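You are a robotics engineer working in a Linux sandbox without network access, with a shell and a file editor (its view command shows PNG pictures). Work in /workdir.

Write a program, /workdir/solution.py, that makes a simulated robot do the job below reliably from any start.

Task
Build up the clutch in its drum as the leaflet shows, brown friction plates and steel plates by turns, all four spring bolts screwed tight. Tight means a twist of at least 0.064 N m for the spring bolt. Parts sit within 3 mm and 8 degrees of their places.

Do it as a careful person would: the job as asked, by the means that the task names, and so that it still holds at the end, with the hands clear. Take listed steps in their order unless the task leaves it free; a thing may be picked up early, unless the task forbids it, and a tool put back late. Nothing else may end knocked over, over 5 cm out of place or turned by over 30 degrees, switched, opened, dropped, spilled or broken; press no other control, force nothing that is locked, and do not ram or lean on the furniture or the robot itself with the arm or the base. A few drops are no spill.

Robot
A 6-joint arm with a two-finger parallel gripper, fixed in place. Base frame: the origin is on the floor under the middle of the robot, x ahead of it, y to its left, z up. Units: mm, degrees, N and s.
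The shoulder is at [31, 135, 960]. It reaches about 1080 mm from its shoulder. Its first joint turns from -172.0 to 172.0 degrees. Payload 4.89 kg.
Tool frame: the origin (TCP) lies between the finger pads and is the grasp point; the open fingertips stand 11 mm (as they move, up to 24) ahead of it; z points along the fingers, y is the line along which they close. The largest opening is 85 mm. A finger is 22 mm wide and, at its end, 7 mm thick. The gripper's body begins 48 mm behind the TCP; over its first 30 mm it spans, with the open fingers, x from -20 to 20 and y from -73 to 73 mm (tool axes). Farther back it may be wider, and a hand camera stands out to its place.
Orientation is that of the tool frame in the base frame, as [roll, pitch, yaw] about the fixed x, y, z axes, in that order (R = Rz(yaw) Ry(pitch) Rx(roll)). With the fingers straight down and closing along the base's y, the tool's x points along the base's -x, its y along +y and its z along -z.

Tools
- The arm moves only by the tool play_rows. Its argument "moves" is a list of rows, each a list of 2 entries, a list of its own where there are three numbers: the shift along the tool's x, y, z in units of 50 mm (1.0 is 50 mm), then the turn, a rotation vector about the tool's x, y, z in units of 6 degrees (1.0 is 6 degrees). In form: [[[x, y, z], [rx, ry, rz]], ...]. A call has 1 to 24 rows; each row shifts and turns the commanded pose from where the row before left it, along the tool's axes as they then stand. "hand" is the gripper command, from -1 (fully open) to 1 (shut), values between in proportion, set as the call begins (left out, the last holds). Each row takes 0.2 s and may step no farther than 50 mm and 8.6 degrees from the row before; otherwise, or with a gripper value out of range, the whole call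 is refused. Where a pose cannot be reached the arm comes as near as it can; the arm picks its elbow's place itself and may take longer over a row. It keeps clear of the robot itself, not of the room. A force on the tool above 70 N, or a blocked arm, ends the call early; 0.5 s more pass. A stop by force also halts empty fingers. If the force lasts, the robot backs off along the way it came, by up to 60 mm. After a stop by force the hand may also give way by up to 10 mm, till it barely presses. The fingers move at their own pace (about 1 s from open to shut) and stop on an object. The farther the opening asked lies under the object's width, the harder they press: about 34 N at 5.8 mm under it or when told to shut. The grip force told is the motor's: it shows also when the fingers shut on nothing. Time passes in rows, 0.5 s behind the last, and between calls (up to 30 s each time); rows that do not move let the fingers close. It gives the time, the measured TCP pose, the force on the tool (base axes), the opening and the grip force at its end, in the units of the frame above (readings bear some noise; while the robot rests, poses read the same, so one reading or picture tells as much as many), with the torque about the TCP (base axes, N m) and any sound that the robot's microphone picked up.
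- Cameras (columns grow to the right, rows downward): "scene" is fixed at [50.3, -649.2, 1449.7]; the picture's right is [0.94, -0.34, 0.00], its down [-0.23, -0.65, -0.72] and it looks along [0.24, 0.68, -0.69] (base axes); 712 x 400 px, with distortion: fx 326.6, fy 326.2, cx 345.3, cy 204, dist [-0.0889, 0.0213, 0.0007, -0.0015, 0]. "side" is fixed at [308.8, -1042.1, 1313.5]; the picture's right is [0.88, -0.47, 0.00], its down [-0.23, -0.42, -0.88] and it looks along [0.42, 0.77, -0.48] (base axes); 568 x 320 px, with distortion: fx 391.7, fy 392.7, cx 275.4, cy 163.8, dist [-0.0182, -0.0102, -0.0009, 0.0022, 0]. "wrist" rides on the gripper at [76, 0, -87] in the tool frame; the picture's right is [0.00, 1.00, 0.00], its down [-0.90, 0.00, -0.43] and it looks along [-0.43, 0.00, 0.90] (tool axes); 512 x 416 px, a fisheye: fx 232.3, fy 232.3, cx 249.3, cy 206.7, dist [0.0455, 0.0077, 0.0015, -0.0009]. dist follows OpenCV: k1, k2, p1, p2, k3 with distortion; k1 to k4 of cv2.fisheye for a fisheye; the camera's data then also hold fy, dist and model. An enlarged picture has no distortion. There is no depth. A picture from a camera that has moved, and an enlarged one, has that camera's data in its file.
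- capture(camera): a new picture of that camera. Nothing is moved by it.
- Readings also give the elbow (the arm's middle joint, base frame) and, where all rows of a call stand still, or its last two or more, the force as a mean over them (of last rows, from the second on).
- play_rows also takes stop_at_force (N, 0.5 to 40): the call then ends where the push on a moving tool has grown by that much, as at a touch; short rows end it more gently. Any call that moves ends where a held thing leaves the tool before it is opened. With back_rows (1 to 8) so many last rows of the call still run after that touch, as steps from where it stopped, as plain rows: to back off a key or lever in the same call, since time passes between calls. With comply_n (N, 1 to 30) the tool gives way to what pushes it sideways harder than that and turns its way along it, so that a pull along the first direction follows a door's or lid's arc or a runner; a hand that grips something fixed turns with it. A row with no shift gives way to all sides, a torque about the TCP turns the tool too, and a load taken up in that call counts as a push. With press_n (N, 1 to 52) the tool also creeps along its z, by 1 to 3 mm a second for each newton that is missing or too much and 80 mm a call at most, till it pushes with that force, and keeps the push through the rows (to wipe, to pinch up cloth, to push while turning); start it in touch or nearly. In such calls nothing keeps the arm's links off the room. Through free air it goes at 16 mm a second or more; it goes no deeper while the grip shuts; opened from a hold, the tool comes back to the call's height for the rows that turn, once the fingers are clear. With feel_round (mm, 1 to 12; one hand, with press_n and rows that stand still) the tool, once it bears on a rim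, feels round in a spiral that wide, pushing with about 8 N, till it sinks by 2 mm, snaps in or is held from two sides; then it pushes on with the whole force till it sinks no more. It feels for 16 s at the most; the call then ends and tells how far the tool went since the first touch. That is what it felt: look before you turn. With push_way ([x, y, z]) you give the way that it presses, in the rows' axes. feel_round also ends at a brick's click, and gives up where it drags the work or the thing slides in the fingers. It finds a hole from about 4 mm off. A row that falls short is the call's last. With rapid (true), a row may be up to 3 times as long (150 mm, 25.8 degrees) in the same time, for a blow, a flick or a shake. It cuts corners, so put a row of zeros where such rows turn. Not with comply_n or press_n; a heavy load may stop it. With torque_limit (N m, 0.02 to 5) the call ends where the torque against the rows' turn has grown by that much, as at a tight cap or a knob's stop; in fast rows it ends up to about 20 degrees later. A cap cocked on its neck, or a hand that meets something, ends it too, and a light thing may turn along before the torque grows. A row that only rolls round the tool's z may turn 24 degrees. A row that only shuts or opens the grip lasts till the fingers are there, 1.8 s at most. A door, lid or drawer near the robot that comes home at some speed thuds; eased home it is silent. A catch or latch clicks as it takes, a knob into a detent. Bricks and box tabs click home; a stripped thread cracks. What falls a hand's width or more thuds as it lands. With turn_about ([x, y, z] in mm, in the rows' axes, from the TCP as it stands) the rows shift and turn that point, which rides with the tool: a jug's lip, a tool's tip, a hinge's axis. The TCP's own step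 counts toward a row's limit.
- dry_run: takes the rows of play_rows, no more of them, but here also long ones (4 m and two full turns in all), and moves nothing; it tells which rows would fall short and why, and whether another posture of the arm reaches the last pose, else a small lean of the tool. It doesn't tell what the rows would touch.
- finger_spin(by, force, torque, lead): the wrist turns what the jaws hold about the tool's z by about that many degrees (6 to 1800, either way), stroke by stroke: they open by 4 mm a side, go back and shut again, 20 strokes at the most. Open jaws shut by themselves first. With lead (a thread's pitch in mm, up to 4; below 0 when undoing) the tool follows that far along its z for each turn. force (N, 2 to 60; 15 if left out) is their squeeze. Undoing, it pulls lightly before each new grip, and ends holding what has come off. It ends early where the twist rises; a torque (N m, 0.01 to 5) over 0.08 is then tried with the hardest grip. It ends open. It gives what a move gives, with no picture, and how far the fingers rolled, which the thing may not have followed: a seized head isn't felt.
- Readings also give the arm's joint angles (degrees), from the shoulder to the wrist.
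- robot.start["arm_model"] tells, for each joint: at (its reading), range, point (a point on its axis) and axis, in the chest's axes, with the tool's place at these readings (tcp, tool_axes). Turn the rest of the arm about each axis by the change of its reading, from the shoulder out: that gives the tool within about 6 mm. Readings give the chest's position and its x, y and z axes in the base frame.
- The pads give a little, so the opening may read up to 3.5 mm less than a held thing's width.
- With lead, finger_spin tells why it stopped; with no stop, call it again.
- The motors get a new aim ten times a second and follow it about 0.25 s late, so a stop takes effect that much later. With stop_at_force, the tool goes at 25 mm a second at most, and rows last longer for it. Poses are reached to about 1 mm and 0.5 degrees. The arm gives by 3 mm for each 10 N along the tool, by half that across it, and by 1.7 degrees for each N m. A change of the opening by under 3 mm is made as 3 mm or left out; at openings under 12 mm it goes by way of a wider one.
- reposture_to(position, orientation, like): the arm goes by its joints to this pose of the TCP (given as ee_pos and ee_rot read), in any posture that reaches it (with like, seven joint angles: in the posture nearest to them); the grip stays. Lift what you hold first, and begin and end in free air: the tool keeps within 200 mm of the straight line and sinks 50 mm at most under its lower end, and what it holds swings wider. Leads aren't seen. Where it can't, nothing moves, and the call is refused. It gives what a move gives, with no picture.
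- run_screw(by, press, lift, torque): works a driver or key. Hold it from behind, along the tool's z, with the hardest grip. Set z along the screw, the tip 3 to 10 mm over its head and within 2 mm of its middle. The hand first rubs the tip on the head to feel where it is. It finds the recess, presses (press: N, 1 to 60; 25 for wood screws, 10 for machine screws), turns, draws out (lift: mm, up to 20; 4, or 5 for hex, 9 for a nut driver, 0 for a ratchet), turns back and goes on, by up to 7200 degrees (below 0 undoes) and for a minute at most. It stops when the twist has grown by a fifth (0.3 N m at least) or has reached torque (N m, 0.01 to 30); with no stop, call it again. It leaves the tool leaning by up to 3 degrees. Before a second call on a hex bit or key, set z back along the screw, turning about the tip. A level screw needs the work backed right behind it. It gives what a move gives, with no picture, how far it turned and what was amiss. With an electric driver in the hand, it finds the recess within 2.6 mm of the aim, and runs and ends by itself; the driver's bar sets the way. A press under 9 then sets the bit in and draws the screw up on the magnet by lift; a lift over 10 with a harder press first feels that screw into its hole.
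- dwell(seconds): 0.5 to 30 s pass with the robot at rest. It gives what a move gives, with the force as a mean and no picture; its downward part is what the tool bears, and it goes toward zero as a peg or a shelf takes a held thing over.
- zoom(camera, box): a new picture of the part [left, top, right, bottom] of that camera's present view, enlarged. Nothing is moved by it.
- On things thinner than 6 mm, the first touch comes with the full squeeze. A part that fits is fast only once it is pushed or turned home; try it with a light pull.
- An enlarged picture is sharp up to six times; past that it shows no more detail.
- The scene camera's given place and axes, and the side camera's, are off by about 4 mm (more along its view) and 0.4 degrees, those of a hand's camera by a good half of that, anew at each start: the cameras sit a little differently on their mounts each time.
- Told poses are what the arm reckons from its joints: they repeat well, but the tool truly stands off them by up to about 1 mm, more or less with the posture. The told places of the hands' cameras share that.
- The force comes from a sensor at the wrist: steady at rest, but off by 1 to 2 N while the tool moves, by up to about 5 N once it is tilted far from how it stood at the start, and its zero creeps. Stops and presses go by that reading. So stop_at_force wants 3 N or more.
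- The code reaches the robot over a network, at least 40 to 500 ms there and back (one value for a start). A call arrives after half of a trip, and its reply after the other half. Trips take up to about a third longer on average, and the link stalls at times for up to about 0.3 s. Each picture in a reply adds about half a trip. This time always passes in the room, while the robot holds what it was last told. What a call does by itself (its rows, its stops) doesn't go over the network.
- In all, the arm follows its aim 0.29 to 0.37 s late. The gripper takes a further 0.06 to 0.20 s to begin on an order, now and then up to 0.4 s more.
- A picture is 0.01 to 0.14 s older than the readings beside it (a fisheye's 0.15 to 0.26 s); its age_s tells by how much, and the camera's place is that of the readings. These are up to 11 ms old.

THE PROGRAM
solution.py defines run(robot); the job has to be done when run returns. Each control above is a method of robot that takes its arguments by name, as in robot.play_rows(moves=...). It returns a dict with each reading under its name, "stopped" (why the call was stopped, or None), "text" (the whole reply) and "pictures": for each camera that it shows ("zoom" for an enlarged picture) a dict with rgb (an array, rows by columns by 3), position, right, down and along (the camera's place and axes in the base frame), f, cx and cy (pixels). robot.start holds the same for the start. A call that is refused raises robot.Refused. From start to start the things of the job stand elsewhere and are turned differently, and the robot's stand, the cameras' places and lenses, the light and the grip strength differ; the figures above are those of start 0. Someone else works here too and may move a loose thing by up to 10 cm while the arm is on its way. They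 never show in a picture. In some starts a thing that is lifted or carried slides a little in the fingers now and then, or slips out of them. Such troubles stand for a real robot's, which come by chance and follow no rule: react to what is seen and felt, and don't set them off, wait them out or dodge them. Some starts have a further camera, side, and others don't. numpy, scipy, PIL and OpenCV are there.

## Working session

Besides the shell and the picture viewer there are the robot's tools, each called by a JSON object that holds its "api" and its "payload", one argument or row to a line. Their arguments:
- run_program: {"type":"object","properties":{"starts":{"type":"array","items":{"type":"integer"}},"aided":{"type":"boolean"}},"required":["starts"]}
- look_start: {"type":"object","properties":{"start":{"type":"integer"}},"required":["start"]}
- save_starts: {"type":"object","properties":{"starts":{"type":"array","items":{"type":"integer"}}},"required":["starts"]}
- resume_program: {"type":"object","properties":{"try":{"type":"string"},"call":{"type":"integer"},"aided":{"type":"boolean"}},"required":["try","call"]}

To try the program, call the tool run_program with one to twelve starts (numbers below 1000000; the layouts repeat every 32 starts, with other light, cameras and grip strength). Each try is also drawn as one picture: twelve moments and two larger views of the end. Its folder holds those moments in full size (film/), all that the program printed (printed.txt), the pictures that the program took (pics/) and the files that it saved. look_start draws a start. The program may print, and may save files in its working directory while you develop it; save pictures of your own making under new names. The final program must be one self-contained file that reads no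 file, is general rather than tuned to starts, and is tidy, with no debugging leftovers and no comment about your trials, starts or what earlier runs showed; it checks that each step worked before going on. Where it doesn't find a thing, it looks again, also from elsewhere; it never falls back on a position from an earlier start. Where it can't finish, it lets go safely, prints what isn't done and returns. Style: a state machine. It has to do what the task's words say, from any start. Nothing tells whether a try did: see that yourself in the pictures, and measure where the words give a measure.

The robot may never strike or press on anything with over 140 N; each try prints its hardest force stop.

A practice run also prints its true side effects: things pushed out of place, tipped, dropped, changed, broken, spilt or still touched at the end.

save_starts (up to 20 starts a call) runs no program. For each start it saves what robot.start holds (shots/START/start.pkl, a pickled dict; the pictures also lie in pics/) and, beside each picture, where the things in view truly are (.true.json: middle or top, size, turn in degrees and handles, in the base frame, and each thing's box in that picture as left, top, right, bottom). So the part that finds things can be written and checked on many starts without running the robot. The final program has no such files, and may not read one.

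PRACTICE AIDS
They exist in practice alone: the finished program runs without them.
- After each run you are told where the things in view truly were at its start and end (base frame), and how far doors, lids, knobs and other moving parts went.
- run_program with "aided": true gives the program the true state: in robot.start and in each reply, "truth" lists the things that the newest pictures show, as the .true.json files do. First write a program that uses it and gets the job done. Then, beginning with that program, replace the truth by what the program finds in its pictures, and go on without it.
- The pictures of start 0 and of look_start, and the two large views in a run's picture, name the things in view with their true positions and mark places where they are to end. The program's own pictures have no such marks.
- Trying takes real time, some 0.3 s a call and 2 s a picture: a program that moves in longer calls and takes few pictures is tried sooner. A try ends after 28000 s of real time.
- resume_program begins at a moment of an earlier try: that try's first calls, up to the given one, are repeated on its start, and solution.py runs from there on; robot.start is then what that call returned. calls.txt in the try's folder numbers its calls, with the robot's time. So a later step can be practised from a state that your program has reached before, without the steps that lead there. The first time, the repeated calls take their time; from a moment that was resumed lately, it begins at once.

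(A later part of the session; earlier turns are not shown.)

```bash
cd /workdir; cat src/f_grips*; sed -n 1,250p src/g_job*
```

```text
# -------------------------------------------------------------------- grips

class Grip:
    """The tool's pose in a part's axes and the openings that go with it.

    `closing` turns the closing line about the part's axis and `lean` tips the
    tool about that line.  The point `height` up the part's axis comes to lie
    `across` from the middle of the pads and `overlap` behind the fingertips.
    A grip that is `flush` takes a flat part off a bare top, which it touches.
    """

    def __init__(self, cost, closing, lean, height, across, overlap, width, room, hold, flush=False):
        self.cost, self.closing, self.width, self.hold, self.flush = cost, closing, width, hold, flush
        self.inside = hold > width
        self.entry = width - room if self.inside else width + room
        self.release = width - 3.5 if self.inside else width + 6
        R = about_z(closing) @ turn([0, lean, 0]) @ HAND_DOWN
        self.tool = Pose(UP * height - R @ [across, 0, tip_lead(width) - overlap], R)

    def centred(self, pose):
        """A part's pose in the tool's axes once the fingers have brought it between them."""
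        pinch = self.tool([0, 0, tip_lead(self.width) - 3])
        R = pose.R if self.width > 30 else swing(pose.R @ self.tool.R[:, 1], [0.0, 1.0, 0.0]) @ pose.R
        return Pose(pose(pinch) * [1, 0, 1] - R @ pinch, R)


def rim_grips(shape, closings, leans, width, hold):
    """Grips on the inner or outer rim of a flat ring, with the lowest corner of the fingers below its underside."""
    middle = shape.height / 2
    for closing, lean in itertools.product(closings, leans):
        sine, cosine = abs(np.sin(np.radians(lean))), np.cos(np.radians(lean))
        for cost, below, room in ((0, 2.5 + 2 * sine, 9), (2, 2.0, 5)):
            corner = min(11.0, (middle + below) / max(2 * sine, 1e-6))
            yield Grip(cost + abs(lean) / 5, closing, lean, middle, np.sign(lean) * (corner - 11),
                       (middle + below - corner * sine) / cosine, width, room, hold)
        if lean == 0:
            yield Grip(25, closing, 0, middle, 0, middle, width, 4, hold, flush=True)


def shaft_grips(closings, leans, height, width, hold, overlaps, cost=0.0):
    """Grips on something upright or round, from any of the given sides."""
    for closing, lean, (extra, overlap) in itertools.product(closings, leans, overlaps):
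        for across, room in itertools.product((0, -5, 5), (9, 5)):
            awkward = min(abs(lean), 60) / 5 + 4 * (lean < -30) + abs(across) / 3 + (9 - room) / 2
            yield Grip(cost + extra + awkward, closing, lean, height, across, overlap, width, room, hold)


@functools.lru_cache(None)
def grips_for(shape, direct):
    """The grips on a part; with a direct one it can be put straight into the clutch."""
    def within(limit, step):
        return [lean * step for lean in range(-(limit // step), limit // step + 1)]
    every = range(0, 360, 10)
    if shape is WASHER:
        return list(rim_grips(shape, every, [0] if direct else within(24, 12), 38, 30))
    if shape is FRICTION:
        return list(rim_grips(shape, every, within(36 if direct else 44, 4), 73.3, 78))
    if shape is STEEL:
        return list(rim_grips(shape, range(0, 360, 30), within(40 if direct else 44, 2), 66.8, 72))
    if shape is HUB:
        return list(shaft_grips(range(45, 360, 90), [0] if direct else within(24, 8), 40, 63.6, 0, [(0, 12), (4, 4)]))
    if shape is PRESSURE:
        grips = shaft_grips(range(0, 360, 90) if direct else every, [0] if direct else within(32, 4), 16, 20.8, 0, [(0, 8), (1, 5)])
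        return [grip for grip in grips if not direct or abs(grip.tool.p[:2]).max() < 1]
    if shape is SPRING:
        leans = within(56, 8) if direct else [lean for lean in within(120, 15) if abs(lean) >= 60]
        grips = list(shaft_grips(every, leans, 15 if direct else 11, 19, 15, [(0, 5.5), (3, 3), (8, 1.5)]))
        if not direct:
            for closing, room in itertools.product(every, (9, 5)):
                for end in (-90, 90):
                    grip = Grip(14 + (9 - room) / 2, 0, 0, 0, 0, 4, SPRING_LENGTH, room, 18)
                    grip.tool = Pose(shape.middle, about_z(closing) @ turn([end, 0, 0])) @ grip.tool
                    grips.append(grip)
        return grips
    by_flange = list(shaft_grips(every, within(40, 8) if direct else within(120, 8), SHANK + 1.25, 21, 0, [(0, 4.5), (3, 3)], 8))
    if not direct:
        return by_flange
    by_head = [grip for closing in every
               for grip in shaft_grips([closing], within(12, 6), 20, HEAD_WIDTH, 0, [(0, 3.5 - 1), (3, 1.5)], abs(wrap(closing - 30, 60)) / 6)]
    return by_head + by_flange


class Surroundings:
    """The things round a place, as the hand might run into them."""

    def __init__(self, arm, bench, p, but=None):
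        self.arm, self.top = arm, bench.top
        points = np.vstack([thing.pose(thing.shape.skin) for thing in bench.near(p, 400, but) + [bench.keep_out]])
        self.tall = points[points[:, 2] > self.top + 22][::8]
        self.points = points[(np.hypot(*(points - p)[:, :2].T) < 190) & (points[:, 2] > self.top + 3)]

    def gap(self, shape, pose):
        """About how much room a thing would have."""
        corners = pose(shape.corners)
        near = ((self.points > corners.min(0) - 6) & (self.points < corners.max(0) + 6)).all(1)
        return min(corners[:, 2].min() - self.top, shape.gap(pose.inv(self.points[near])))

    def room(self, tool, *openings):
        """About how much room the hand would have, with a margin for the camera and the wrist."""
        wrist = np.array(self.arm.posture(tool)[2])
        least = min(np.linalg.norm(self.tall[:, None] - wrist, axis=2).min(), wrist[:, 2].min() - self.top - RAIL_TOP) - 70
        least = min(least, self.gap(CAMERA_HOUSING, tool) - 2)
        for opening in openings:
            if least > 0:
                least = min(least, self.gap(hand_shape(round(opening)), tool))
        return least


def cheapest(options, room_of, least):
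    """Of (cost, ...) options the cheapest, once a lack of room has been added to the cost."""
    best = (np.inf, None)
    for option in sorted(options, key=lambda option: option[0]):
        if option[0] >= best[0]:
            break
        room = room_of(option)
        if room >= least:
            best = min(best, (option[0] + 2.5 * max(0.0, 3.5 - room) ** 2, option), key=lambda item: item[0])
    return best


def posture_cost(arm, tool):
    """What speaks against a tool pose; infinite where the arm can't take it or lift from it."""
    lean = between(-tool.axis, UP)
    if lean > 58 or not arm.reaches(tool.raised(25)):
        return np.inf
    return (lean / 14) ** 2 + abs(arm.posture(tool)[1]) / 90


def plan_grip(arm, bench, part, direct, least, tried):
    """The best grip on a part as it lies, unlike the tool poses that were tried before: (cost, grip), or (inf, None)."""
    surroundings = Surroundings(arm, bench, part.middle, but=part)
    upright = part.pose.inv.R @ UP
    options = []
    for grip in grips_for(part.shape, direct):
        if grip.tool.axis @ upright < -0.55:
            tool = part.pose @ grip.tool
            turned_over = 0.2 * max(0, between(-grip.tool.axis, UP) - 86) if part.shape is BOLT else 0
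            repeats = sum(apart(tool.p, old.p) < 25 and abs(tool.R[:, 1] @ old.R[:, 1]) > 0.93 for old in tried)
            options.append((grip.cost + turned_over + 5 * repeats + posture_cost(arm, tool), grip, tool))

    def room_of(option):
        _, grip, tool = option
        return surroundings.room(tool.raised(3.5 * grip.flush), grip.entry, grip.width)
    cost, option = cheapest(options, room_of, least)
    return cost, option and option[1]


def plan_release(arm, surroundings, grip, in_hand, seats):
    """Of (cost, pose) seats for the held part the one that the hand gets to best: (cost, pose)."""
    options = [(cost + posture_cost(arm, seat @ in_hand.inv), seat) for cost, seat in seats]

    def room_of(option):
        return surroundings.room((option[1] @ in_hand.inv).raised(4 * (grip.inside or grip.width > 30)), grip.release, grip.width)
    cost, option = cheapest(options, room_of, 0.3)
    return cost, option and option[1]

# ------------------------------------------------------------------ the job

TIGHT = 0.11
THREAD_PITCH = 1.0
SCREWED_DOWN = 1.3      # how far over its place a tight bolt may be seen
BOLT_REST = 5.8         # how far over its place a bolt stands before it is turned
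REACH_ALONG = 440       # how far to either side of the drum the hand goes to look
TRIES = 12


def log(*items):
    pass


class GiveUp(Exception):
    """The job can't be finished."""


class Job:
    """The state machine: each state is a method that returns the next one."""

    def __init__(self, robot):
        self.robot = robot
        self.arm = Arm(robot)
        self.camera = Camera(self.arm)
        self.bench = None
        self.part = None        # the thing that is being moved
        self.aside = False      # whether it is only being moved out of the way, or to a better place
        self.grip = None
        self.in_hand = None     # its pose in the tool's axes, while it is held
        self.seat = None        # the pose in which it is to be let go
        self.wanted = None      # the shape that is being looked for
        self.clues = {}         # for each shape the places where one went missing
        self.shifted = []       # things that have been put aside
        self.bare_top = []      # places where the hub has stood
        self.tight = False      # whether the twist on the last bolt rose
        self.tried = []         # tool poses of the grips that were tried in this step
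        self.tries = 0

    def work(self, state):
        try:
            while state:
                state = state()
        except (GiveUp, self.robot.Refused) as reason:
            self.give_up(reason)

    def count_try(self, failure):
        self.tries += 1
        if self.tries > TRIES:
            raise GiveUp(failure)

    def give_up(self, reason):
        log('GiveUp:', reason)
        left = ORDER[len(self.bench.fitted):] if self.bench else ORDER
        print(f'Not finished: {reason}. Still to be fitted: {", ".join(shape.name for shape in left) or "nothing"}.')
        with contextlib.suppress(GiveUp, self.robot.Refused):
            if self.in_hand:
                self.put_aside()
            self.arm.move(self.arm.drawn_in(self.arm.aim.raised(80)))
            self.arm.set_hand(FULL_OPENING)

    # -- moving and looking

    def lowest(self, tool):
        """Height of the lowest point of the hand and its load."""
        things = [Thing(hand_shape(round(self.arm.opening)), tool), Thing(CAMERA_HOUSING, tool)]
        if self.in_hand:
            things.append(Thing(self.part.shape, tool @ self.in_hand))
        return min(thing.heights.min() for thing in things)

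    def travel(self, goal):
        """Goes to a pose over everything that stands on the way; tells whether the load came along."""
        arm = self.arm
        for margin in (12, 70):
            ends = (arm.aim, goal)
            if self.bench:
                passed = [thing for p in np.linspace(arm.aim.p, goal.p, 12) for thing in self.bench.near(p, 110)]
                clear = margin + max([self.bench.top + 40] + [thing.heights.max() for thing in passed])
                ends = [arm.drawn_in(pose.raised(max(0.0, clear - self.lowest(pose)))) for pose in ends]
            if not arm.move(*ends, goal, settle=True):
                return True
            if arm.lost_load and self.in_hand:
                return False
            arm.rest()
        raise GiveUp('the way is blocked')

    def pointing_at(self, p, distance, yaw=0.0):
        """The pose nearest to upright from which the tool points at a place; yaw counts from straight outward."""
        out = self.arm.outward(p)
        for lean in range(0, 46, 2):
            back = turn(-lean * heading(out + 90)) @ UP
            pose = Pose(p + distance * back, hand_down(out + yaw, back))
            if self.arm.reaches(pose, 8):
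                break
        return self.arm.drawn_in(pose)

    def view_from(self, pose, centre, radius):
        if self.bench:
            highest = max([self.bench.top] + [thing.heights.max() for thing in self.bench.near(pose.p, 110)])
            pose = self.arm.drawn_in(pose.raised(max(0.0, highest + 10 - self.lowest(pose))))
        self.travel(pose)
        return self.camera.look(centre, radius)

    def yaw_of(self, tool):
        """A tool's yaw, counted from straight outward."""
        return wrap(Pose(R=tool.R @ HAND_DOWN).yaw - self.arm.outward(tool.p))

    def look_into_drum(self, z, radius, distance=75):
        """Two views of the clutch, the first from the side on which the camera is."""
        centre = at_height(self.bench.drum.pose.p, max(z, self.bench.top + DRUM_TOP))
        yaw = float(np.clip(self.yaw_of(self.arm.aim), -100, 100))
        self.arm.set_hand(60)
        return [self.view_from(self.pointing_at(centre, distance, way), centre, radius) for way in (yaw, yaw - np.copysign(100, yaw))]

    def scan(self, p, distance=160, radius=125, turned=0):
        """Looks round a place from two sides for all that is missing."""
        yaws = sorted((turned - 70, turned + 70), key=lambda yaw: abs(self.yaw_of(self.arm.aim) - yaw))
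        views = [self.view_from(self.pointing_at(p, distance, yaw), p, radius) for yaw in yaws]
        for shape in (HUB, PRESSURE, FRICTION, STEEL, WASHER, SPRING, BOLT, KIT):
            if self.bench.missing(shape) > 0:
                self.bench.discover(shape, views, p, radius)

    def lose_sight_of(self, *places):
        """Notes where the part may be, so that it is looked for there first."""
        self.wanted = self.part.shape
        self.clues[self.wanted] = list(places) + self.clues.get(self.wanted, [])[:2]
        return self.search

    # -- the clutch so far

    @property
    def step(self):
        return ORDER[len(self.bench.fitted)]

    @property
    def clutch(self):
        return [self.bench.drum] + self.bench.fitted

    def final_pose(self, shape):
        """Where the next part belongs."""
        bench = self.bench
        drum, stack = bench.drum.pose, [thing.shape for thing in bench.fitted]
        if shape in (WASHER, HUB):
            return drum.raised(DRUM_FLOOR + WASHER.height * (shape is HUB))
        hub = bench.fitted[1].pose
        plates = HUB_FLANGE + sum(plate.height for plate in stack if plate in (FRICTION, STEEL))
        if shape in (SPRING, BOLT):
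            z = plates + PRESSURE.outline[0, 2] if shape is SPRING else POST_TOP - SHANK
            return level(hub(POSTS[stack.count(shape)] + UP * z))
        return level(at_height(drum.p if shape is FRICTION else hub.p, hub.p[2] + plates), drum.yaw if shape is FRICTION else hub.yaw)

    def accept(self, pose, views):
        """Counts the part as fitted.  The hub has play on its shaft, so its turn is measured anew."""
        bench = self.bench
        self.part.pose, self.tries, self.tried = pose, 0, []
        bench.fitted.append(self.part)
        if len(bench.fitted) > 2:
            hub = bench.fitted[1]
            seen, share = fit(HUB, hub.pose, views, [0.2, 0.2, 0.05, 0.05, 0.05, 3], 2.0, [t for t in self.clutch if t is not hub])
            log('hub', seen.yaw, share)
            if share > 0.45:
                hub.pose = level(hub.pose.p, seen.yaw)
        return self.choose

    def seats(self):
        """The poses, with their costs, in which the held part may be let go in the clutch."""
        shape = self.part.shape
        final = self.final_pose(shape)
        tips = (final @ self.in_hand.inv)(hand_shape(round(self.grip.width - 3.5)).corners)[:, 2].min()
        rises = [(0, 0.0)]
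        if self.grip.inside:
            rises = [(0, self.bench.fitted[1].pose.p[2] + HUB_WALL_TOP + 0.6 - tips)]
        elif shape is WASHER:
            rises = [(0, max(0.0, final.p[2] + 0.8 - tips))]
        elif shape is PRESSURE:
            rises = [(0, 0.0), (25, 18.0)]
        elif shape is SPRING:
            rises = [(0, 0.5), (3, 8.0), (6, 15.0)]
        elif shape is BOLT:
            rises = [(0, BOLT_REST + 1.7)]
        step = shape.period if shape in (HUB, FRICTION, STEEL, PRESSURE) else 10
        return [(cost, level(final.p + UP * rise, final.yaw + yaw)) for cost, rise in rises for yaw in range(0, 360, step)]

    def places_aside(self, part):
        """Free places for a part, as (cost, point on the surface)."""
        bench, small = self.bench, part.shape in SMALL
        places = [p + [x, y, 0] for p in self.bare_top for x, y in ((0, 0), (20, 0), (0, 20), (0, -20))[:4 if small else 1]]
        for rack in bench.known(RACK):
            if part.shape is WASHER:
                spots = itertools.product((-52, 52), (-100, 0, 100), (RAIL_TOP,))
            else:
                spots = [(0, y, BOARD_TOP) for y in (-100, 0, 100)] if small else itertools.product((-80, 80), (-75, 75), (RAIL_TOP,))
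            places += [rack.pose(spot) for spot in spots]
        reach = np.hypot(*part.shape.corners[:, :2].T).max() + (25 if small else 3)
        others = np.vstack([thing.pose(thing.shape.skin[::5]) for thing in bench.things if thing is not part and thing.shape is not RACK])
        return [(apart(p, part.middle) / 150 + max(0.0, apart(p, self.arm.shoulder) - 800) / 10, p) for p in places
                if np.hypot(*(others - p)[:, :2].T).min() > reach and apart(p, part.middle) > (10 if small else 110)]

    def seats_aside(self, p):
        """Poses in which the held part lies steady at a place, the handier for the next grip the cheaper."""
        shape, across = self.part.shape, self.arm.outward(p) + 90
        closing = bearing(self.in_hand.R[1]) - 90
        seats = []
        for cost, tilt in {SPRING: ((0, 0), (0, 180), (12, 90)), BOLT: ((0, 58), (15, 114), (30, 0))}.get(shape, ((0, 0),)):
            for way, spin in itertools.product(range(0, 360, 30), (0, 180) if tilt % 180 else (0,)):
                R = about_z(across + way) @ turn([0, tilt, 0]) @ about_z(spin - closing)
                if shape is SPRING and abs(self.in_hand.R[1, 2]) > 0.7:
                    R = R @ about_z(closing - bearing(self.in_hand.R[2]))
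                origin = at_height(p - R @ shape.middle, p[2] - (shape.corners @ R[2]).min())
                seats.append((cost + abs(wrap(way, 180)) / 8 * (tilt % 180 > 0), Pose(origin, R)))
        return seats

    # -- states: getting to know the bench

    def find_drum(self):
        self.count_try('the drum could not be measured')
        self.arm.set_hand(FULL_OPENING)
        for distance, way in itertools.product((780, 600), (-12, -42, 18, -72, 48, 78)):
            centre = self.arm.shoulder + distance * heading(way) - UP * 210
            view = self.view_from(self.pointing_at(centre, 320), centre, 270)
            found = [sighting for rise in range(-80, 81, 20)
                     for sighting in sightings(DRUM, [view], view.on_plane(centre, centre[2] + rise), 230, range(0, 90, 3), 1)]
            for _, base in sorted(found, key=lambda sighting: -sighting[0])[:2]:
                pose, share = identify(DRUM, base(DRUM.middle), [view], [base.R], 12, 40)
                log('drum', way, pose, share)
                if share > FOUND[DRUM]:
                    out = self.arm.outward(pose.p)
                    self.bench = Bench(Thing(DRUM, level(pose.p, out + wrap(pose.yaw - out, 90))))
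                    return self.calibrate
        raise GiveUp('the drum was not found')

    def calibrate(self):
        """Measures the drum and the camera's seat on the hand, from four sides and by a touch."""
        arm, drum = self.arm, self.bench.drum
        centre = drum.pose(UP * DRUM_TOP)
        views = [self.view_from(self.pointing_at(centre, 90, yaw), drum.middle + UP * 15, 85) for yaw in (-110, -35, 40, 115)]
        drum.pose, share = self.camera.calibrate(drum.pose, views)
        log('calibrated', drum, self.camera.error, share)
        if share < FOUND[DRUM]:
            self.camera.error = Pose()
            return self.find_drum

        arm.set_hand(45)
        touch = Pose(drum.pose(UP * (DRUM_FLOOR + tip_lead(arm.opening))), hand_down(drum.pose.yaw))
        arm.move(self.pointing_at(touch.p, 70), touch.raised(14))
        felt = arm.move(touch.raised(-14), step=2, stop_at_force=4)
        rise = arm.pose.p[2] - touch.p[2]
        arm.move(self.pointing_at(centre, 90))
        if not felt or abs(rise) > 9:
```

```bash
cd /workdir; sed -n '251,$p' src/g_job*
```

```text
            return self.find_drum
        self.camera.error = self.camera.error.shifted(self.camera.mount.R.T @ UP * -rise)
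        self.bench, self.tries = Bench(Thing(DRUM, drum.pose.raised(rise))), 0
        log('touch', rise, self.bench.drum, self.camera.error, self.camera.grey)
        arm.set_hand(FULL_OPENING)
        return self.survey

    def survey(self):
        """Finds the large things from high up, then the small ones round the drum."""
        bench = self.bench
        frame = bench.drum.pose.raised(RAIL_TOP)
        stations = [frame([-70, y, 0]) for y in (REACH_ALONG, 230, 0, -230, -REACH_ALONG)]
        views = [self.view_from(self.pointing_at(p, 300), p, 215) for p in stations]
        for shape in (HUB, PRESSURE, FRICTION, STEEL, RACK):
            bench.discover(shape, views, frame([-70, 0, 0]), 520)
        for x, y in ((-165, -70), (-20, -130), (-150, -190), (-130, 70), (-20, 130)):
            if any(bench.missing(shape) for shape in SMALL + (KIT,)):
                self.scan(frame([x, y, 0]))
        log('survey', {shape.name: bench.missing(shape) for shape in FOUND if shape is not DRUM and bench.missing(shape)})
        self.wanted = next((shape for shape in ORDER if bench.missing(shape)), None)
        return self.search if self.wanted else self.choose

    def search(self):
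        """Looks for a part: where it went missing, near its like, and all over the bench once it is needed."""
        bench, shape = self.bench, self.wanted
        frame = bench.drum.pose.raised(RAIL_TOP)
        missing = bench.missing(shape)
        needed = shape is self.step and missing == ORDER[len(bench.fitted):].count(shape)
        kin = [thing.middle for thing in bench.loose + bench.fixed if thing.shape in ((KIT,) if shape in SMALL else (PRESSURE, shape))]
        clues = [frame(np.clip(frame.inv(p), [-400, -REACH_ALONG, 0], [60, REACH_ALONG, 0]))
                 for p in self.clues.get(shape) or kin[:1] or [frame([-165, 0, 0])]]
        distance, radius, rows, columns = (160, 125, 3, 8) if shape in SMALL else (200, 165, 2, 6)
        stations = [frame([x, y, 0]) for x in np.linspace(-200, 30, rows) for y in np.linspace(-REACH_ALONG, REACH_ALONG, columns)]
        stations.sort(key=lambda p: apart(p, clues[0]))
        self.arm.set_hand(FULL_OPENING)
        for turned in (0, 60) if needed else (0,):
            for p in clues + stations[:None if needed else 5]:
                self.scan(p, distance, radius, turned)
                if bench.missing(shape) == missing and p is clues[-1] and shape in self.clues:
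                    self.search_clutch(shape)
                if bench.missing(shape) < missing:
                    return self.choose
        if needed:
            raise GiveUp(f'no {shape.name} was found')
        return self.choose

    def search_clutch(self, shape):
        """Looks for a part that has fallen into the drum or onto the clutch."""
        bench = self.bench
        floor = max([bench.top + DRUM_FLOOR] + [thing.pose.p[2] + 4 for thing in bench.fitted if thing.shape not in SMALL])
        views = self.look_into_drum(floor, 90, 100)
        places = np.vstack([at_height(bench.drum.pose.p, floor + rise) + shape.middle + grid(63 if shape in SMALL else 30, 3).reshape(-1, 3)
                            for rise in range(-3, 40, 7)])
        for thing in bench.known(shape) * (shape in SMALL):
            places = places[np.linalg.norm(places - thing.middle, axis=1) > 16]
        pose, share = best_fit(shape, resting_turns(shape), places, views, 3.0, [4, 4, 6, 15, 15, 15], self.clutch)
        log('on clutch', Thing(shape, pose), share)
        if share > FOUND[shape] + 0.1 and pose(shape.middle)[2] > floor:
            bench.loose.append(Thing(shape, pose))

    # -- states: fetching a part

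    def choose(self):
        """Picks the part that is easiest to take for the next step, or else what has to be moved first."""
        bench = self.bench
        if len(bench.fitted) == len(ORDER):
            return self.finish
        self.count_try(f'the {self.step.name} could not be fitted')
        parts = [thing for thing in bench.loose if thing.shape is self.step]
        free = [part for part in parts if not bench.lying_on(part)]
        blocking = [thing for part in parts for thing in bench.lying_on(part) if not bench.lying_on(thing)]
        if not parts and self.step not in self.clues and self.step in (FRICTION, STEEL):
            blocking = [thing for thing in bench.loose if thing.shape is PRESSURE and thing not in self.shifted]
        neighbours = [thing for part in free for thing in bench.near(part.middle, 45, part) if thing in bench.loose]
        for things, aside, least in ((free, False, 0.8), (blocking, True, 0.8), (free, True, 0.8), (neighbours, True, 0.8),
                                     (parts, False, -1.5), (parts + blocking, True, -1.5)):
            plans = [(*self.plan(thing, aside, least), thing) for thing in things]
            cost, self.grip, self.part = min(plans, key=lambda plan: plan[0], default=(np.inf, None, None))
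            if self.grip:
                self.aside = aside
                if not parts:
                    self.clues[self.step] = [self.part.middle]
                log('choose', self.part, aside, cost)
                return self.locate
        if parts:
            raise GiveUp(f'there is no room to grip the {self.step.name}')
        self.wanted = self.step
        return self.search

    def plan(self, part, aside, least):
        """The best grip on a part, with its cost; a spring may be taken by either end."""
        plans = []
        for part.pose in [part.pose] + [part.pose @ Pose(UP * SPRING_LENGTH, turn([180, 0, 0]))] * (part.shape is SPRING):
            plans.append((*plan_grip(self.arm, self.bench, part, not aside, least, self.tried), part.pose))
        cost, grip, part.pose = min(plans, key=lambda plan: plan[0])
        return cost, grip

    def locate(self):
        """Measures the chosen part from close by, the last time from where the hand sets out for it."""
        bench, part = self.bench, self.part
        shape, tool = part.shape, part.pose @ self.grip.tool
        self.arm.set_hand(max(self.grip.entry, 60))
        radius = shape.radius + 14
        views = []
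        if shape in (SPRING, BOLT):
            yaw = self.yaw_of(tool)
            views.append(self.view_from(self.pointing_at(part.middle, 90, yaw - np.copysign(100, yaw)), part.middle, radius))
        views.append(self.view_from(self.arm.drawn_in(tool.shifted(-70 * tool.axis)), part.middle, radius))
        others = bench.in_front(part.middle, part)
        spread = [2, 2, 2, 6, 6, 8] if shape in (SPRING, BOLT) else [2, 2, 2, 2, 2, 3]
        pose, share = fit(shape, part.pose, views, spread, 3.0, others)
        log('locate', Thing(shape, pose), pose(shape.middle) - part.middle, share)
        if share < FOUND[shape] + 0.15:
            pose, share = max((pose, share), identify(shape, part.middle, views, resting_turns(shape), 9, 8, others), key=lambda found: found[1])
            log('again', Thing(shape, pose), share)
        if share < FOUND[shape]:
            bench.loose.remove(part)
            return self.lose_sight_of(part.middle)
        upright = shape is BOLT and pose.tilt < 8
        part.pose = level(pose(UP * FLANGE_TOP) - UP * FLANGE_TOP, pose.yaw) if upright else pose
        _, self.grip = self.plan(part, self.aside, -1.5)
        if not self.grip or (bench.lying_on(part) and self.tries < TRIES / 2):
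            return self.choose
        return self.grasp

    def grasp(self):
        arm, part, grip = self.arm, self.part, self.grip
        tool = part.pose @ grip.tool
        log('grasp', 'lean', between(-tool.axis, UP), 'entry', grip.entry, 'cost', grip.cost, 'flush' * grip.flush)
        self.tried.append(tool)
        arm.set_hand(grip.entry)
        way_in = arm.drawn_in(tool.shifted(-70 * tool.axis))
        if np.linalg.norm(arm.aim.p - way_in.p) > 12 or np.linalg.norm(arm.aim.R - way_in.R) > 0.3:
            self.travel(way_in)
        stopped = (arm.move(way_in, tool.shifted(-36 * tool.axis), settle=True)
                   or arm.feel_to(tool.raised(-2.5 * grip.flush), -18 * tool.axis, 5))
        short = (tool.p - arm.pose.p) @ tool.axis
        log('down', stopped, short, arm.pose.p - tool.p)
        if stopped and short > (3.5 if grip.flush else 2.0):
            arm.move(way_in)
            return self.choose
        if grip.flush:
            arm.move(arm.aim.raised(-1.2 if grip.inside else 0.3))
        arm.set_hand(grip.hold)
        log('gripped', arm.opening, arm.reading['grasp_force'])
        if not grip.inside and not arm.pinches(grip.width):
            arm.set_hand(grip.entry)
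            arm.move(way_in)
            return self.choose
        self.in_hand = grip.centred(arm.pose.inv @ part.pose)
        self.bench.loose.remove(part)
        if part.shape is HUB and part.pose.p[2] < self.bench.top + 3:
            self.bare_top.append(at_height(part.pose.p, self.bench.top))
        arm.move(arm.aim.raised(22), step=8)
        return self.dropped if arm.lost_load else self.put_aside if self.aside else self.carry

    def dropped(self):
        """The part has left the hand: just now if the hand felt it go, else anywhere since it was taken."""
        arm, source = self.arm, self.part.middle
        log('dropped', arm.reading['stopped'], arm.pose)
        here = (arm.pose @ self.in_hand)(self.part.shape.middle)
        places = [here] if arm.lost_load or apart(here, source) < 60 else [source, (source + here) / 2, here]
        self.in_hand = None
        arm.rest()
        arm.set_hand(self.grip.release)
        arm.move(arm.drawn_in(arm.aim.raised(40)))
        return self.lose_sight_of(*places)

    def measure_held(self, view, others=()):
        """Measures the part in the hand, where it may have slid; tells whether it is there."""
        shape, slender = self.part.shape, self.part.shape in (SPRING, BOLT)
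        guess, axes = view.tool @ self.in_hand, view.tool.R
        spread = {SPRING: [0.7, 0.4, 0.7, 0.5, 2, 0.5], BOLT: [0.7, 0.4, 0.7, 0.2, 0.2 if self.part.pose.tilt < 1 else 2, 4]}.get(shape, [2, 1, 2, 2, 3, 3])
        pose, share = fit(shape, guess, [view], spread, 1.5 if slender else 3.0, others, axes)
        log('held', shape, (pose(shape.middle) - guess(shape.middle)) @ axes, turn_vector(pose.R @ guess.R.T) @ axes, share)
        least = FOUND[shape] - 0.1 * slender
        if share < least + 0.05:
            places = guess(shape.middle) + grid(9, 1.5).reshape(-1, 3) @ axes[:, [0, 2, 1]].T
            turns = [turn(angle * axes[:, 1]) @ guess.R for angle in range(-24, 25, 4)]
            slid, better = best_fit(shape, turns, places, [view], 1.5, spread, others, axes)
            log('slid', (slid(shape.middle) - guess(shape.middle)) @ axes, turn_vector(slid.R @ guess.R.T) @ axes, better)
            if better > (0.85 if shape is SPRING else max(least, share + 0.12)):
                pose, share = slid, better
        if share > least - 0.1 * slender:
            self.in_hand = view.tool.inv @ pose
        return share > least if self.grip.inside else self.arm.pinches(self.grip.width)

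    def put_aside(self):
        arm, part = self.arm, self.part
        plans = []
        for cost, p in sorted(self.places_aside(part), key=lambda place: place[0])[:5]:
            extra, seat = plan_release(arm, Surroundings(arm, self.bench, p), self.grip, self.in_hand, self.seats_aside(p))
            plans.append((cost + extra, seat))
        cost, seat = min(plans, key=lambda plan: plan[0], default=(np.inf, None))
        log('aside', cost, seat)
        tool = (seat or part.pose) @ self.in_hand.inv
        if not self.travel(arm.drawn_in(tool.raised(35))):
            return self.dropped
        if arm.move(tool.raised(14)) or not arm.move(tool.raised(-2.5), step=3, stop_at_force=4):
            arm.rest()
        part.pose = arm.pose @ self.in_hand
        self.let_go()
        self.bench.loose.append(part)
        self.shifted.append(part)
        return self.choose

    def let_go(self):
        arm = self.arm
        arm.set_hand(self.grip.release)
        self.in_hand = None
        arm.move(arm.drawn_in(arm.aim.shifted(-30 * arm.aim.axis)), step=10)

    # -- states: fitting it

    def carry(self):
        """Brings the part over its place in the clutch."""
        surroundings = Surroundings(self.arm, self.bench, self.bench.drum.middle)
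        cost, self.seat = plan_release(self.arm, surroundings, self.grip, self.in_hand, self.seats())
        log('carry', cost, self.seat and self.seat.p)
        if not self.seat:
            return self.put_aside
        highest = max(thing.heights.max() for thing in self.clutch)
        over = Pose(at_height(self.seat.p, highest + (16 if self.part.shape in (SPRING, BOLT) else 10)), self.seat.R)
        return self.align if self.travel(over @ self.in_hand.inv) else self.dropped

    def align(self):
        """Measures the held part and its place in one picture, so that the arm's own errors drop out."""
        arm, bench, shape = self.arm, self.bench, self.part.shape
        before = arm.pose @ self.in_hand
        on_post = shape in (SPRING, BOLT)
        view = self.camera.look(before.p, 34) if on_post else self.camera.look(before.p - UP * 15, 78)
        if not self.measure_held(view, self.clutch):
            return self.dropped
        held = Thing(shape, view.tool @ self.in_hand)
        if np.linalg.norm(held.middle - before(shape.middle)) > 4 or between(held.pose.axis, before.axis) > 6:
            self.count_try(f'the {shape.name} does not stay put in the hand')
            return self.carry
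        if on_post:
            guess = level(at_height(self.seat.p, bench.fitted[1].pose.p[2] + POST_TOP))
            pose, share = fit(POST, guess, [view], [1.5, 1.5, 0.1, 0.1, 0.1, 0.1], 2.0, [held])
        else:
            guess = bench.drum.pose
            pose, share = fit(DRUM, guess, [view], [1, 1, 0.3, 0.1, 0.1, 0.2], 1.5, bench.fitted + [held])
        log('place', pose.p - guess.p, share)
        seat = min((seat for _, seat in self.seats()), key=lambda seat: np.linalg.norm(seat.R - self.seat.R) + abs(seat.p[2] - self.seat.p[2]) / 100)
        self.seat = seat.shifted((pose.p - guess.p) * [1, 1, 0] * (share > 0.4))
        return self.insert

    def insert(self):
        """Lowers the part, feeling for the way in if it meets a rim; lets go only once it has entered."""
        arm, shape = self.arm, self.part.shape
        goal, over = self.seat @ self.in_hand.inv, arm.aim

        def short():
            return arm.pose.p[2] - goal.p[2]
        stopped = arm.feel_to(goal.raised(-1.0 * (shape in (HUB, PRESSURE))), UP * (over.p[2] - goal.p[2] - 6), 8)
        log('insert', stopped, short(), arm.pose.p - goal.p, arm.force)
        on_rim = short()
        if on_rim > 1.8 and not arm.lost_load:
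            arm.reading = self.robot.play_rows(moves=[STILL] * 2, press_n=8, feel_round=2.5, push_way=(arm.aim.R.T @ -UP).tolist())
            arm.rest()
            log('felt', arm.pose.p - goal.p, arm.force)
            if 1.0 < short() < on_rim - 2:
                arm.move(Pose(at_height(arm.aim.p, goal.p[2]), arm.aim.R), step=2, stop_at_force=10)
                log('felt on', arm.pose.p - goal.p, arm.force)
            if short() > (2.5 if shape in (BOLT, FRICTION, STEEL) else 12) and self.tries < TRIES / 2:
                self.tries += 1
                arm.move(Pose(at_height(arm.aim.p, over.p[2]), arm.aim.R), step=10)
                return self.carry
        self.let_go()
        return self.verify

    def is_seated(self, pose, final):
        """Whether a part that is seen at a pose lies as it should."""
        shape = self.part.shape
        across, over, tilt = {WASHER: (2.5, 0.65, 5), SPRING: (2.6, 2.5, 8), BOLT: (3.0, 3.0, 12)}.get(shape, (2.8, 1.5, 2))
        if self.tries > TRIES / 3:
            over, tilt = max(over, 2.5), max(tilt, 6)
        off = pose(shape.middle) - final(shape.middle)
        return np.hypot(*off[:2]) < across and -3 < off[2] < over and pose.tilt < tilt

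    def verify(self):
        """Checks that the part lies where it belongs."""
        part, shape = self.part, self.part.shape
        final = self.final_pose(shape)
        expected = Pose(final.p + UP * BOLT_REST * (shape is BOLT), self.seat.R)
        views = self.look_into_drum(final.p[2], 52 if shape in (SPRING, BOLT) else 72)
        if shape is BOLT:
            pose, share = identify(BOLT, expected(BOLT.middle), views, resting_turns(BOLT)[:5], 3, 5, self.clutch)
        else:
            pose, share = fit(shape, expected, views, [1.5, 1.5, 2, 2, 2, 3], 2.0, self.clutch)
        log('verify', shape, pose(shape.middle) - expected(shape.middle), pose.tilt, wrap(pose.yaw - expected.yaw), share)
        if share < FOUND[shape] or not self.is_seated(pose, expected):
            other, better = identify(shape, expected(shape.middle) + UP * 20, views, resting_turns(shape), 12, 22, self.clutch)
            log('verify wide', other(shape.middle) - expected(shape.middle), other.tilt, wrap(other.yaw - expected.yaw), better)
            if better > share + 0.05 and other(shape.middle)[2] > expected(shape.middle)[2] - 3:
                pose, share = other, better
        part.pose = pose
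        if share < FOUND[shape] - 0.1:
            return self.lose_sight_of(final.p)
        if self.is_seated(pose, expected):
            return self.screw if shape is BOLT else self.accept(level(final.p, pose.yaw), views)
        if shape in (WASHER, FRICTION, STEEL) and apart(pose.p, final.p) < 8 and pose.tilt < 15:
            return self.settle
        self.bench.loose.append(part)
        return self.choose

    def settle(self):
        """Rubs a ring that has caught on a rim to its place, with the fingertips on its face."""
        arm, part = self.arm, self.part
        self.count_try(f'the {part.shape.name} does not go home')
        opening, final = 22 if part.shape is WASHER else FULL_OPENING, self.final_pose(part.shape)
        twist = wrap(final.yaw - part.pose.yaw, part.shape.period)
        yaw = self.bench.drum.pose.yaw
        touch = Pose(part.pose.p + UP * (part.shape.height + tip_lead(opening)), hand_down(yaw - twist))
        arm.set_hand(opening)
        self.travel(touch.raised(35))
        arm.feel_to(touch.raised(-3), UP * 12, 4)
        centre = at_height(final.p, arm.pose.p[2] - 1.0)
        log('settle', arm.pose.p - touch.p, arm.force)
        arm.move(*[Pose(centre + 0.08 * i * heading(50 * i), hand_down(yaw + 2 * np.sin(i / 3))) for i in range(22)], Pose(centre, hand_down(yaw)))
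        log('settled', arm.pose.p - touch.p, arm.force)
        arm.move(arm.aim.raised(35), step=10)
        return self.verify

    def screw(self):
        """Turns the bolt in by its head until the twist rises."""
        arm, bolt = self.arm, self.part
        post = self.final_pose(BOLT)
        yaw = arm.outward(post.p) + wrap(bolt.pose.yaw + 30 - arm.outward(post.p), 60)
        tool = Pose(at_height(post.p, bolt.pose.p[2] + FLANGE_TOP + 1.8 + tip_lead(HEAD_WIDTH)), hand_down(yaw))
        arm.set_hand(HEAD_WIDTH + 9)
        self.travel(tool.raised(25))
        stopped = arm.feel_to(tool, UP * 12, 5)
        log('on head', stopped, arm.pose.p - tool.p)
        for _ in range(4):
            arm.reading = self.robot.finger_spin(by=1200, force=20, torque=TIGHT, lead=THREAD_PITCH)
            log('spin', arm.reading['stopped'], arm.reading['fingers rolled'], arm.pose.p - tool.p)
            if arm.reading['stopped']:
                break
        self.tight = 'torque asked for' in (arm.reading['stopped'] or '')
        arm.rest()
        arm.move(arm.aim.raised(25), step=10)
        return self.inspect

    def inspect(self):
        """A bolt is tight when the twist has risen and its flange is down on the post."""
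        post = self.final_pose(BOLT)
        views = self.look_into_drum(post(BOLT.middle)[2], 52)
        pose, share = identify(BOLT, post(BOLT.middle) + UP * 3, views, resting_turns(BOLT)[:5], 3, 8, self.clutch)
        log('screwed', pose(BOLT.middle) - post(BOLT.middle), pose.tilt, share)
        seen = share > FOUND[BOLT] - 0.1
        if seen and self.tight and pose(BOLT.middle)[2] - post(BOLT.middle)[2] < SCREWED_DOWN:
            return self.accept(level(post.p, pose.yaw), views)
        self.count_try('a bolt does not get tight')
        self.part.pose = pose
        return self.screw if seen and apart(pose(BOLT.middle), post.p) < 3 else self.verify

    def finish(self):
        self.travel(self.pointing_at(self.bench.drum.pose([-150, 0, 0]), 300))
        print('The clutch is built up and its four bolts are tight.')


def run(robot):
    job = Job(robot)
    job.work(job.find_drum)
```

```bash
cd /workdir; cat dev/odd.py dev/t_dev.py dev/t_quick.py dev/resume.py dev/replay.py dev/lg.sh dev/build.sh dev/t_exp.py
```

```text
"""prints the unusual lines of the logs"""
import sys,re,glob,numpy as np
def vecs(l): return [np.array(v.split(),float) for v in re.findall(r'\[([-\d. ]+)\]',l)]
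for f in sorted(sum([glob.glob(f'/workdir/runs/{a}*/log.txt') for a in sys.argv[1:]],[])):
    out=[]; cur=''
    for l in open(f):
        w=l.split()
        if len(w)<3 or w[0][0]!='#':
            if 'Error' in l or 'GiveUp:' in l: out.append(l.strip()[:150])
            continue
        k=w[2]; v=vecs(l); odd=False
        if k=='choose': cur=w[3][1:]; odd=w[-2]=='True' or float(w[-1])>25
        elif k=='locate': odd=np.linalg.norm(v[1])>3.5 or float(w[-1])<0.6
        elif k=='down': odd=w[3]=='True' or np.linalg.norm(v[0])>1.6
        elif k=='carry': odd=float(w[3])>20
        elif k=='held': odd=np.linalg.norm(v[0])>(2.6 if w[3] in('steel','friction') else 1.5) or np.linalg.norm(v[1][:2])>2.5 or float(w[-1])<0.5
        elif k=='place': odd=np.linalg.norm(v[0])>1.0 or float(w[-1])<0.45
        elif k=='insert': odd=(w[3]=='True' and float(w[4])>1) or np.linalg.norm(v[0])>2
        elif k=='verify': odd=np.linalg.norm(v[0][:2])>1.6 or abs(v[0][2])>(2.6 if w[3]=='bolt' else 0.9) or float(w[-1])<0.55
        elif k=='screwed': odd=np.linalg.norm(v[0])>1.0 and '-q' not in sys.argv or float(w[-1])<0.6
        elif k=='survey': odd=w[3]!='{}'
        elif k=='on': odd=w[4]=='True' or np.linalg.norm(v[0])>1.5
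        elif k=='spin': odd=w[3] not in('None','TWIST')
        elif k=='cpu': out.append(f'END {w[0]} {w[1]} cpu {w[3]}')
        else: odd=k not in('identify','drum','calibrated','touch','grasp','gripped','hub','again')
        if odd: out.append(' '.join([w[0]]+([cur] if k in('down','carry','place','insert') else [])+w[2:])[:125])
    print('==',f.split('/')[-2]); n=int(next((a[2:] for a in sys.argv if a.startswith('-n')),22))
    print('\n'.join(out if len(out)<=n else out[:n-2]+['...']+out[-2:]))


# ======== development trailer ========
import os, pickle, time, sys, io, base64, traceback

def _fmt(x):
    if isinstance(x, Thing): return f'<{x.shape.name.split()[0]} {_fmt(x.middle)} y{x.pose.yaw:.0f} t{x.pose.tilt:.1f}>'
    if isinstance(x, Pose): return f'P{_fmt(x.p)}{_fmt(turn_vector(x.R))}'
    if isinstance(x, np.ndarray): return '[' + ' '.join(f'{v:.1f}' for v in x.ravel()) + ']'
    if isinstance(x, (float, np.floating)): return f'{x:.2f}'
    if isinstance(x, (list, tuple)): return '(' + ', '.join(_fmt(v) for v in x) + ')'
    if isinstance(x, Shape): return x.name.split()[0]
    x = str(x)
    return 'PUSH' if 'as much as was asked' in x else 'TWIST' if 'twist at the wrist rose' in x else x

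_LOG = {'f': None, 'r': None, 'e': None, 'depth': 0}

def log(*items):
    r = _LOG['r']
    print(f'#{r.n} t{r.t:.0f}' if r else '', *[_fmt(i) for i in items], file=_LOG['f'], flush=True)

class Recorder:
    def __init__(s, robot):
        s.robot, s.start, s.Refused, s.n, s.t = robot, robot.start, robot.Refused, 0, 0
        s.f = open('record.pkl', 'wb'); pickle.dump(s.pack(robot.start), s.f)
    @staticmethod
    def pack(r):
        r = dict(r)
        if r.get('pictures'):
            r['pictures'] = {k: {**v, 'rgb': cv2.imencode('.png', v['rgb'])[1]} for k, v in r['pictures'].items()}
        return r
    def __getattr__(s, name):
        def call(**kw):
            s.n += 1
            try: r = getattr(s.robot, name)(**kw)
            except s.Refused as e:
                pickle.dump((name, kw, str(e)), s.f); s.f.flush(); raise
            s.t = r.get('time_s', s.t)
            pickle.dump((name, kw, s.pack(r)), s.f); s.f.flush()
            if r.get('stopped') and not {'stop_at_force', 'torque', 'feel_round'} & set(kw): log('STOPPED', r['stopped'][:110])
            if 'sound' in r and r['sound']: log('SOUND', r['sound'])
            return r
        return call

_G = globals()

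def freeze(x):
    names = {id(v): k for k, v in _G.items() if isinstance(v, Shape) or (isinstance(v, type) and v.__module__ == _G['__name__'])}
    class P(pickle.Pickler):
        def persistent_id(s, o):
            if o is _LOG['r'] and o is not None: return 'robot'
            if isinstance(o, View): return ('view', o.n, o.opening, o.centre.tolist())
            if isinstance(o, Shape) and o.name == 'hand': return 'CAMERA_HOUSING'
            return names.get(id(o))
    f = io.BytesIO(); P(f).dump(x); return f.getvalue()

def thaw(b, robot=None, view=None):
    class U(pickle.Unpickler):
        def persistent_load(s, k): return robot if k == 'robot' else (view and view(*k[1:])) if isinstance(k, tuple) else _G[k]
    return U(io.BytesIO(b)).load()

def _event(kind, name, x):
    if _LOG['e']:
        pickle.dump((kind, name, _LOG['r'].n, freeze(x)), _LOG['e']); _LOG['e'].flush()

_look = Camera.look
def _looked(self, *a):
    v = _look(self, *a); v.n = self.arm.robot.n; v.opening = self.arm.opening; return v
Camera.look = _looked

def _traced(f):
    def g(*a, **k):
        _LOG['depth'] += 1
        try: out = f(*a, **k)
        finally: _LOG['depth'] -= 1
        if not _LOG['depth']: _event(f.__name__, sys._getframe(1).f_code.co_name, (a, k, out))
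        return out
    return g
fit, identify = _traced(fit), _traced(identify)

def _state(f):
    def g(self):
        _event('state', f.__name__, self)
        return f(self)
    g.__name__ = f.__name__
    return g
for _n in ("find_drum survey choose locate search grasp dropped put_aside carry align insert verify screw finish settle inspect").split():
    if hasattr(Job, _n): setattr(Job, _n, _state(getattr(Job, _n)))

_run = run
_RESUME = None

def run(robot):
    _LOG['f'] = open('log.txt', 'w'); _LOG['r'] = Recorder(robot); _LOG['e'] = open('events.pkl', 'wb')
    try:
        if _RESUME:
            _, state, frozen = min(_RESUME, key=lambda r: abs(r[0] - robot.start.get('time_s', 0)))
            job = thaw(base64.b64decode(frozen), _LOG['r'])
            job.__dict__.setdefault('tried', [])
            job.work(getattr(job, state))
        else:
            _run(_LOG['r'])
    except Exception:
        log(traceback.format_exc()[-700:]); print(traceback.format_exc()[-150:])
    log('cpu', time.process_time())

SCREWED_DOWN = 9
_ga = Recorder.__getattr__
def _short(s, name):
    call = _ga(s, name)
    if name != 'finger_spin': return call
    def spin(**kw):
        r = dict(call(**{**kw, 'by': 100})); r['stopped'] = 'the twist at the wrist rose to the torque asked for'; return r
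    return spin
Recorder.__getattr__ = _short
"""resume.py run:call[:state] ...: writes dev/t_res.py, which restores the job at the last state begun by that call"""
import sys,pickle,base64
out=[]
for arg in sys.argv[1:]:
    run,call,*name=arg.split(':')
    def load(p):
        f=open(p,'rb'); ev=[]
        while True:
            try: ev.append(pickle.load(f))
            except (EOFError,pickle.UnpicklingError): return ev
    e=[e for e in load(f'/workdir/runs/{run}/events.pkl') if e[0]=='state' and e[2]<=int(call) and (not name or e[1]==name[0])][-1]
    rec=load(f'/workdir/runs/{run}/record.pkl'); r=[x[2] for x in rec[1:e[2]+1] if isinstance(x[2],dict) and 'time_s' in x[2]][-1]
    out.append((r['time_s'],e[1],base64.b64encode(e[3])))
    print(run,'state',e[1],'call',e[2],'time',r['time_s'])
open('/workdir/dev/t_res.py','w').write(f'\n_RESUME = {out!r}\n')
"""replays a recorded try offline against the present sources; stops at the record's end or at a differing call"""
import sys,pickle,subprocess,glob,numpy as np,cv2,types,json
sys.path.insert(0,'/workdir/dev')
src=''.join(open(f).read() for f in sorted(glob.glob('/workdir/src/[a-z]_*.py')))+open('/workdir/dev/t_dev.py').read()
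import os
path=f'/tmp/replay_lib_{os.getpid()}.py'; open(path,'w').write(src)
L=types.ModuleType('L'); L.__file__=path; sys.modules['L']=L; exec(compile(src,path,'exec'),L.__dict__)
from tile import tile
class End(BaseException): pass
def unpack(r):
    if isinstance(r,dict) and r.get('pictures'):
        r=dict(r); r['pictures']={k:{**v,'rgb':cv2.imdecode(v['rgb'],1)} for k,v in r['pictures'].items()}
    return r
def records(run):
    f=open(f'/workdir/runs/{run}/record.pkl','rb'); out=[]
    while True:
        try: out.append(pickle.load(f))
        except (EOFError,pickle.UnpicklingError): return out
class Replay:
    class Refused(Exception): pass
    def __init__(s,run,until=1e9):
        s.rec=records(run); s.start=unpack(s.rec[0]); s.n=0; s.t=0; s.until=until
    def __getattr__(s,name):
        def call(**kw):
            if s.n+1>=len(s.rec) or s.n>=s.until: raise End('end of record')
            n,k,r=s.rec[s.n+1]
            if n!=name: raise End(f'call {s.n+1}: {name} instead of {n}')
            s.n+=1
            if isinstance(r,str): raise s.Refused(r)
            s.t=r.get('time_s',s.t)
            return unpack(r)
        return call
VIEWS=[]
_look=L.Camera.look
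def look(self,*a):
    v=_look(self,*a); VIEWS.append(v); del VIEWS[:-40]; return v
L.Camera.look=look
JOBS=[]
_init=L.Job.__init__
def init(self,r): JOBS.append(self); _init(self,r)
L.Job.__init__=init
def replay(run,until=1e9,quiet=False,events=False):
    L._LOG['e']=open(f'/workdir/runs/{run}/events.pkl','wb') if events else None
    r=Replay(run,until); L._LOG['r']=r; L._LOG['f']=open('/dev/null','w') if quiet else sys.stdout; VIEWS.clear()
    try: L._run(r)
    except End as e:
        if not quiet: print('stopped:',e)
    L._LOG['f']=sys.stdout
    return JOBS[-1]
def draw(view,things,scale=2,others=None,blue=False,dot=1):
    im=view.image if not blue else np.dstack([view.blue]*3)*0.6+view.image*0.4
    im=cv2.resize(im.clip(0,255).astype(np.uint8),None,fx=scale,fy=scale,interpolation=cv2.INTER_CUBIC)
    for t in things:
        shape,pose=t
        e=L.visible_edges(shape,pose,view,[o for o in (things if others is None else others) if o is not t and tuple(o)[0] is not L.RACK])
        if not len(e): continue
        e=L.placed(e,pose)
        px,n,f=view.match(shape,e,3.0)
        p=view.pixels(e[:,:3]); ok=f&(abs(((px-p)*n).sum(1))<max(1,(0.5 if shape is L.SPRING else 0.25)/view.grain(pose.p)))
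        for q,k in zip(p,ok):
            cv2.circle(im,tuple(((q+0.5)*scale*16-8).astype(int).tolist()),int(12*scale*dot),(0,255,0) if k else (255,0,0),-1,cv2.LINE_AA,4)
    return im
def truth_of(n):
    T={}
    for f in glob.glob(f'/workdir/shots/{n%32}/pics/*.true.json'):
        for x in json.load(open(f))['things']: T[(x['name'],tuple(x['centre']))]=x
    return list(T.values())
def crop(v,things,p,r,size=300,others=(),blue=False,scale=3):
    p=np.array(p,float); im=draw(v,things,scale,others,blue,max(0.6,2.2*2*r/v.grain(p)/size))
    c=(v.pixels(p)+0.5)*scale-0.5; s=r/v.grain(p)*scale; h=size/2
    return cv2.warpAffine(im,np.array([[h/s,0,h-c[0]*h/s],[0,h/s,h-c[1]*h/s]]),(size,size),flags=cv2.INTER_AREA)
class Run:
    """the events of a try: .ev is a list of (kind, name, call, frozen)"""
    def __init__(s,run):
        s.name=run; s.rec=records(run); s.ev=[]; f=open(f'/workdir/runs/{run}/events.pkl','rb')
        while True:
            try: s.ev.append(pickle.load(f))
            except (EOFError,pickle.UnpicklingError): break
        s.camera=L.thaw([e for e in s.ev if e[0]=='state'][-1][3]).camera
    def view(s,n,opening=None,centre=(0,0,0)):
        r=unpack(s.rec[n][2])
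        v=L.View(r['pictures']['zoom'],s.camera,r['opening'] if opening is None else opening,centre); v.n=n; v.opening=opening; return v
    def thaw(s,e,views=True): return L.thaw(e[3],None,s.view if views else None)
    def job(s,call,name=None):
        e=[e for e in s.ev if e[0]=='state' and e[2]<=call and name in (None,e[1])][-1]
        return s.thaw(e)
    def fits(s,shape=None,where=None,calls=None):
        for e in s.ev:
            if e[0]!='state' and (where is None or e[1] in where) and (calls is None or e[2] in calls) and (shape is None or s.thaw(e,False)[0][0] is shape):
                a,k,out=s.thaw(e); yield types.SimpleNamespace(kind=e[0],where=e[1],n=e[2],shape=a[0],guess=a[1],views=a[2],args=a,kw=k,pose=out[0],share=out[1],others=k.get('others',a[-1] if isinstance(a[-1],(list,tuple)) and len(a)>5 else ()))
if __name__=='__main__':
    replay(sys.argv[1],int(sys.argv[2]) if len(sys.argv)>2 else 1e9)
#!/bin/bash
# lg.sh run [from call] [to call] [grep -v pattern]
awk -v a=${2:-0} -v b=${3:-99999} '{n=substr($1,2)+0; if (substr($1,1,1)!="#" || (n>=a && n<=b)) print}' /workdir/runs/$1/log.txt | grep -v "${4:-identify}" | sed 's/ t[0-9]* / /' | cut -c1-170
#!/bin/bash
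# builds main.py (the program) and solution.py (the program plus optional development trailers)
cd /workdir
cat src/[a-z]_*.py > dev/main.py
cp dev/main.py solution.py
for t in "$@"; do cat dev/$t >> solution.py; done
python3 -c "import ast;ast.parse(open('/workdir/solution.py').read())"

def _exp(self):
    arm, drum = self.arm, self.bench.drum.pose
    way = drum.yaw + 195
    for opening in (47, 20):
        arm.set_hand(opening)
        for d in (3, 7, 11, 14, 17, 20, 23, 27, 32, 37):
            def at(t): return Pose(drum.p + (64.8 + arm.opening / 2 + t) * heading(way) + UP * (DRUM_TOP - d + tip_lead(arm.opening)), hand_down(way + 90))
            if d == 3: arm.move(arm.aim.raised(60), at(35).raised(110), settle=True)
            arm.move(at(12 + d * 0.55), settle=True)
            s = arm.move(at(3), step=1, stop_at_force=3)
            log('probe', opening, d, (arm.pose.p - at(0).p) @ heading(way), (arm.pose.p - at(0).p)[2], arm.force, bool(s))
            arm.move(at(14 + d * 0.55))
        arm.move(arm.aim.raised(60))
Job.choose = _exp
```

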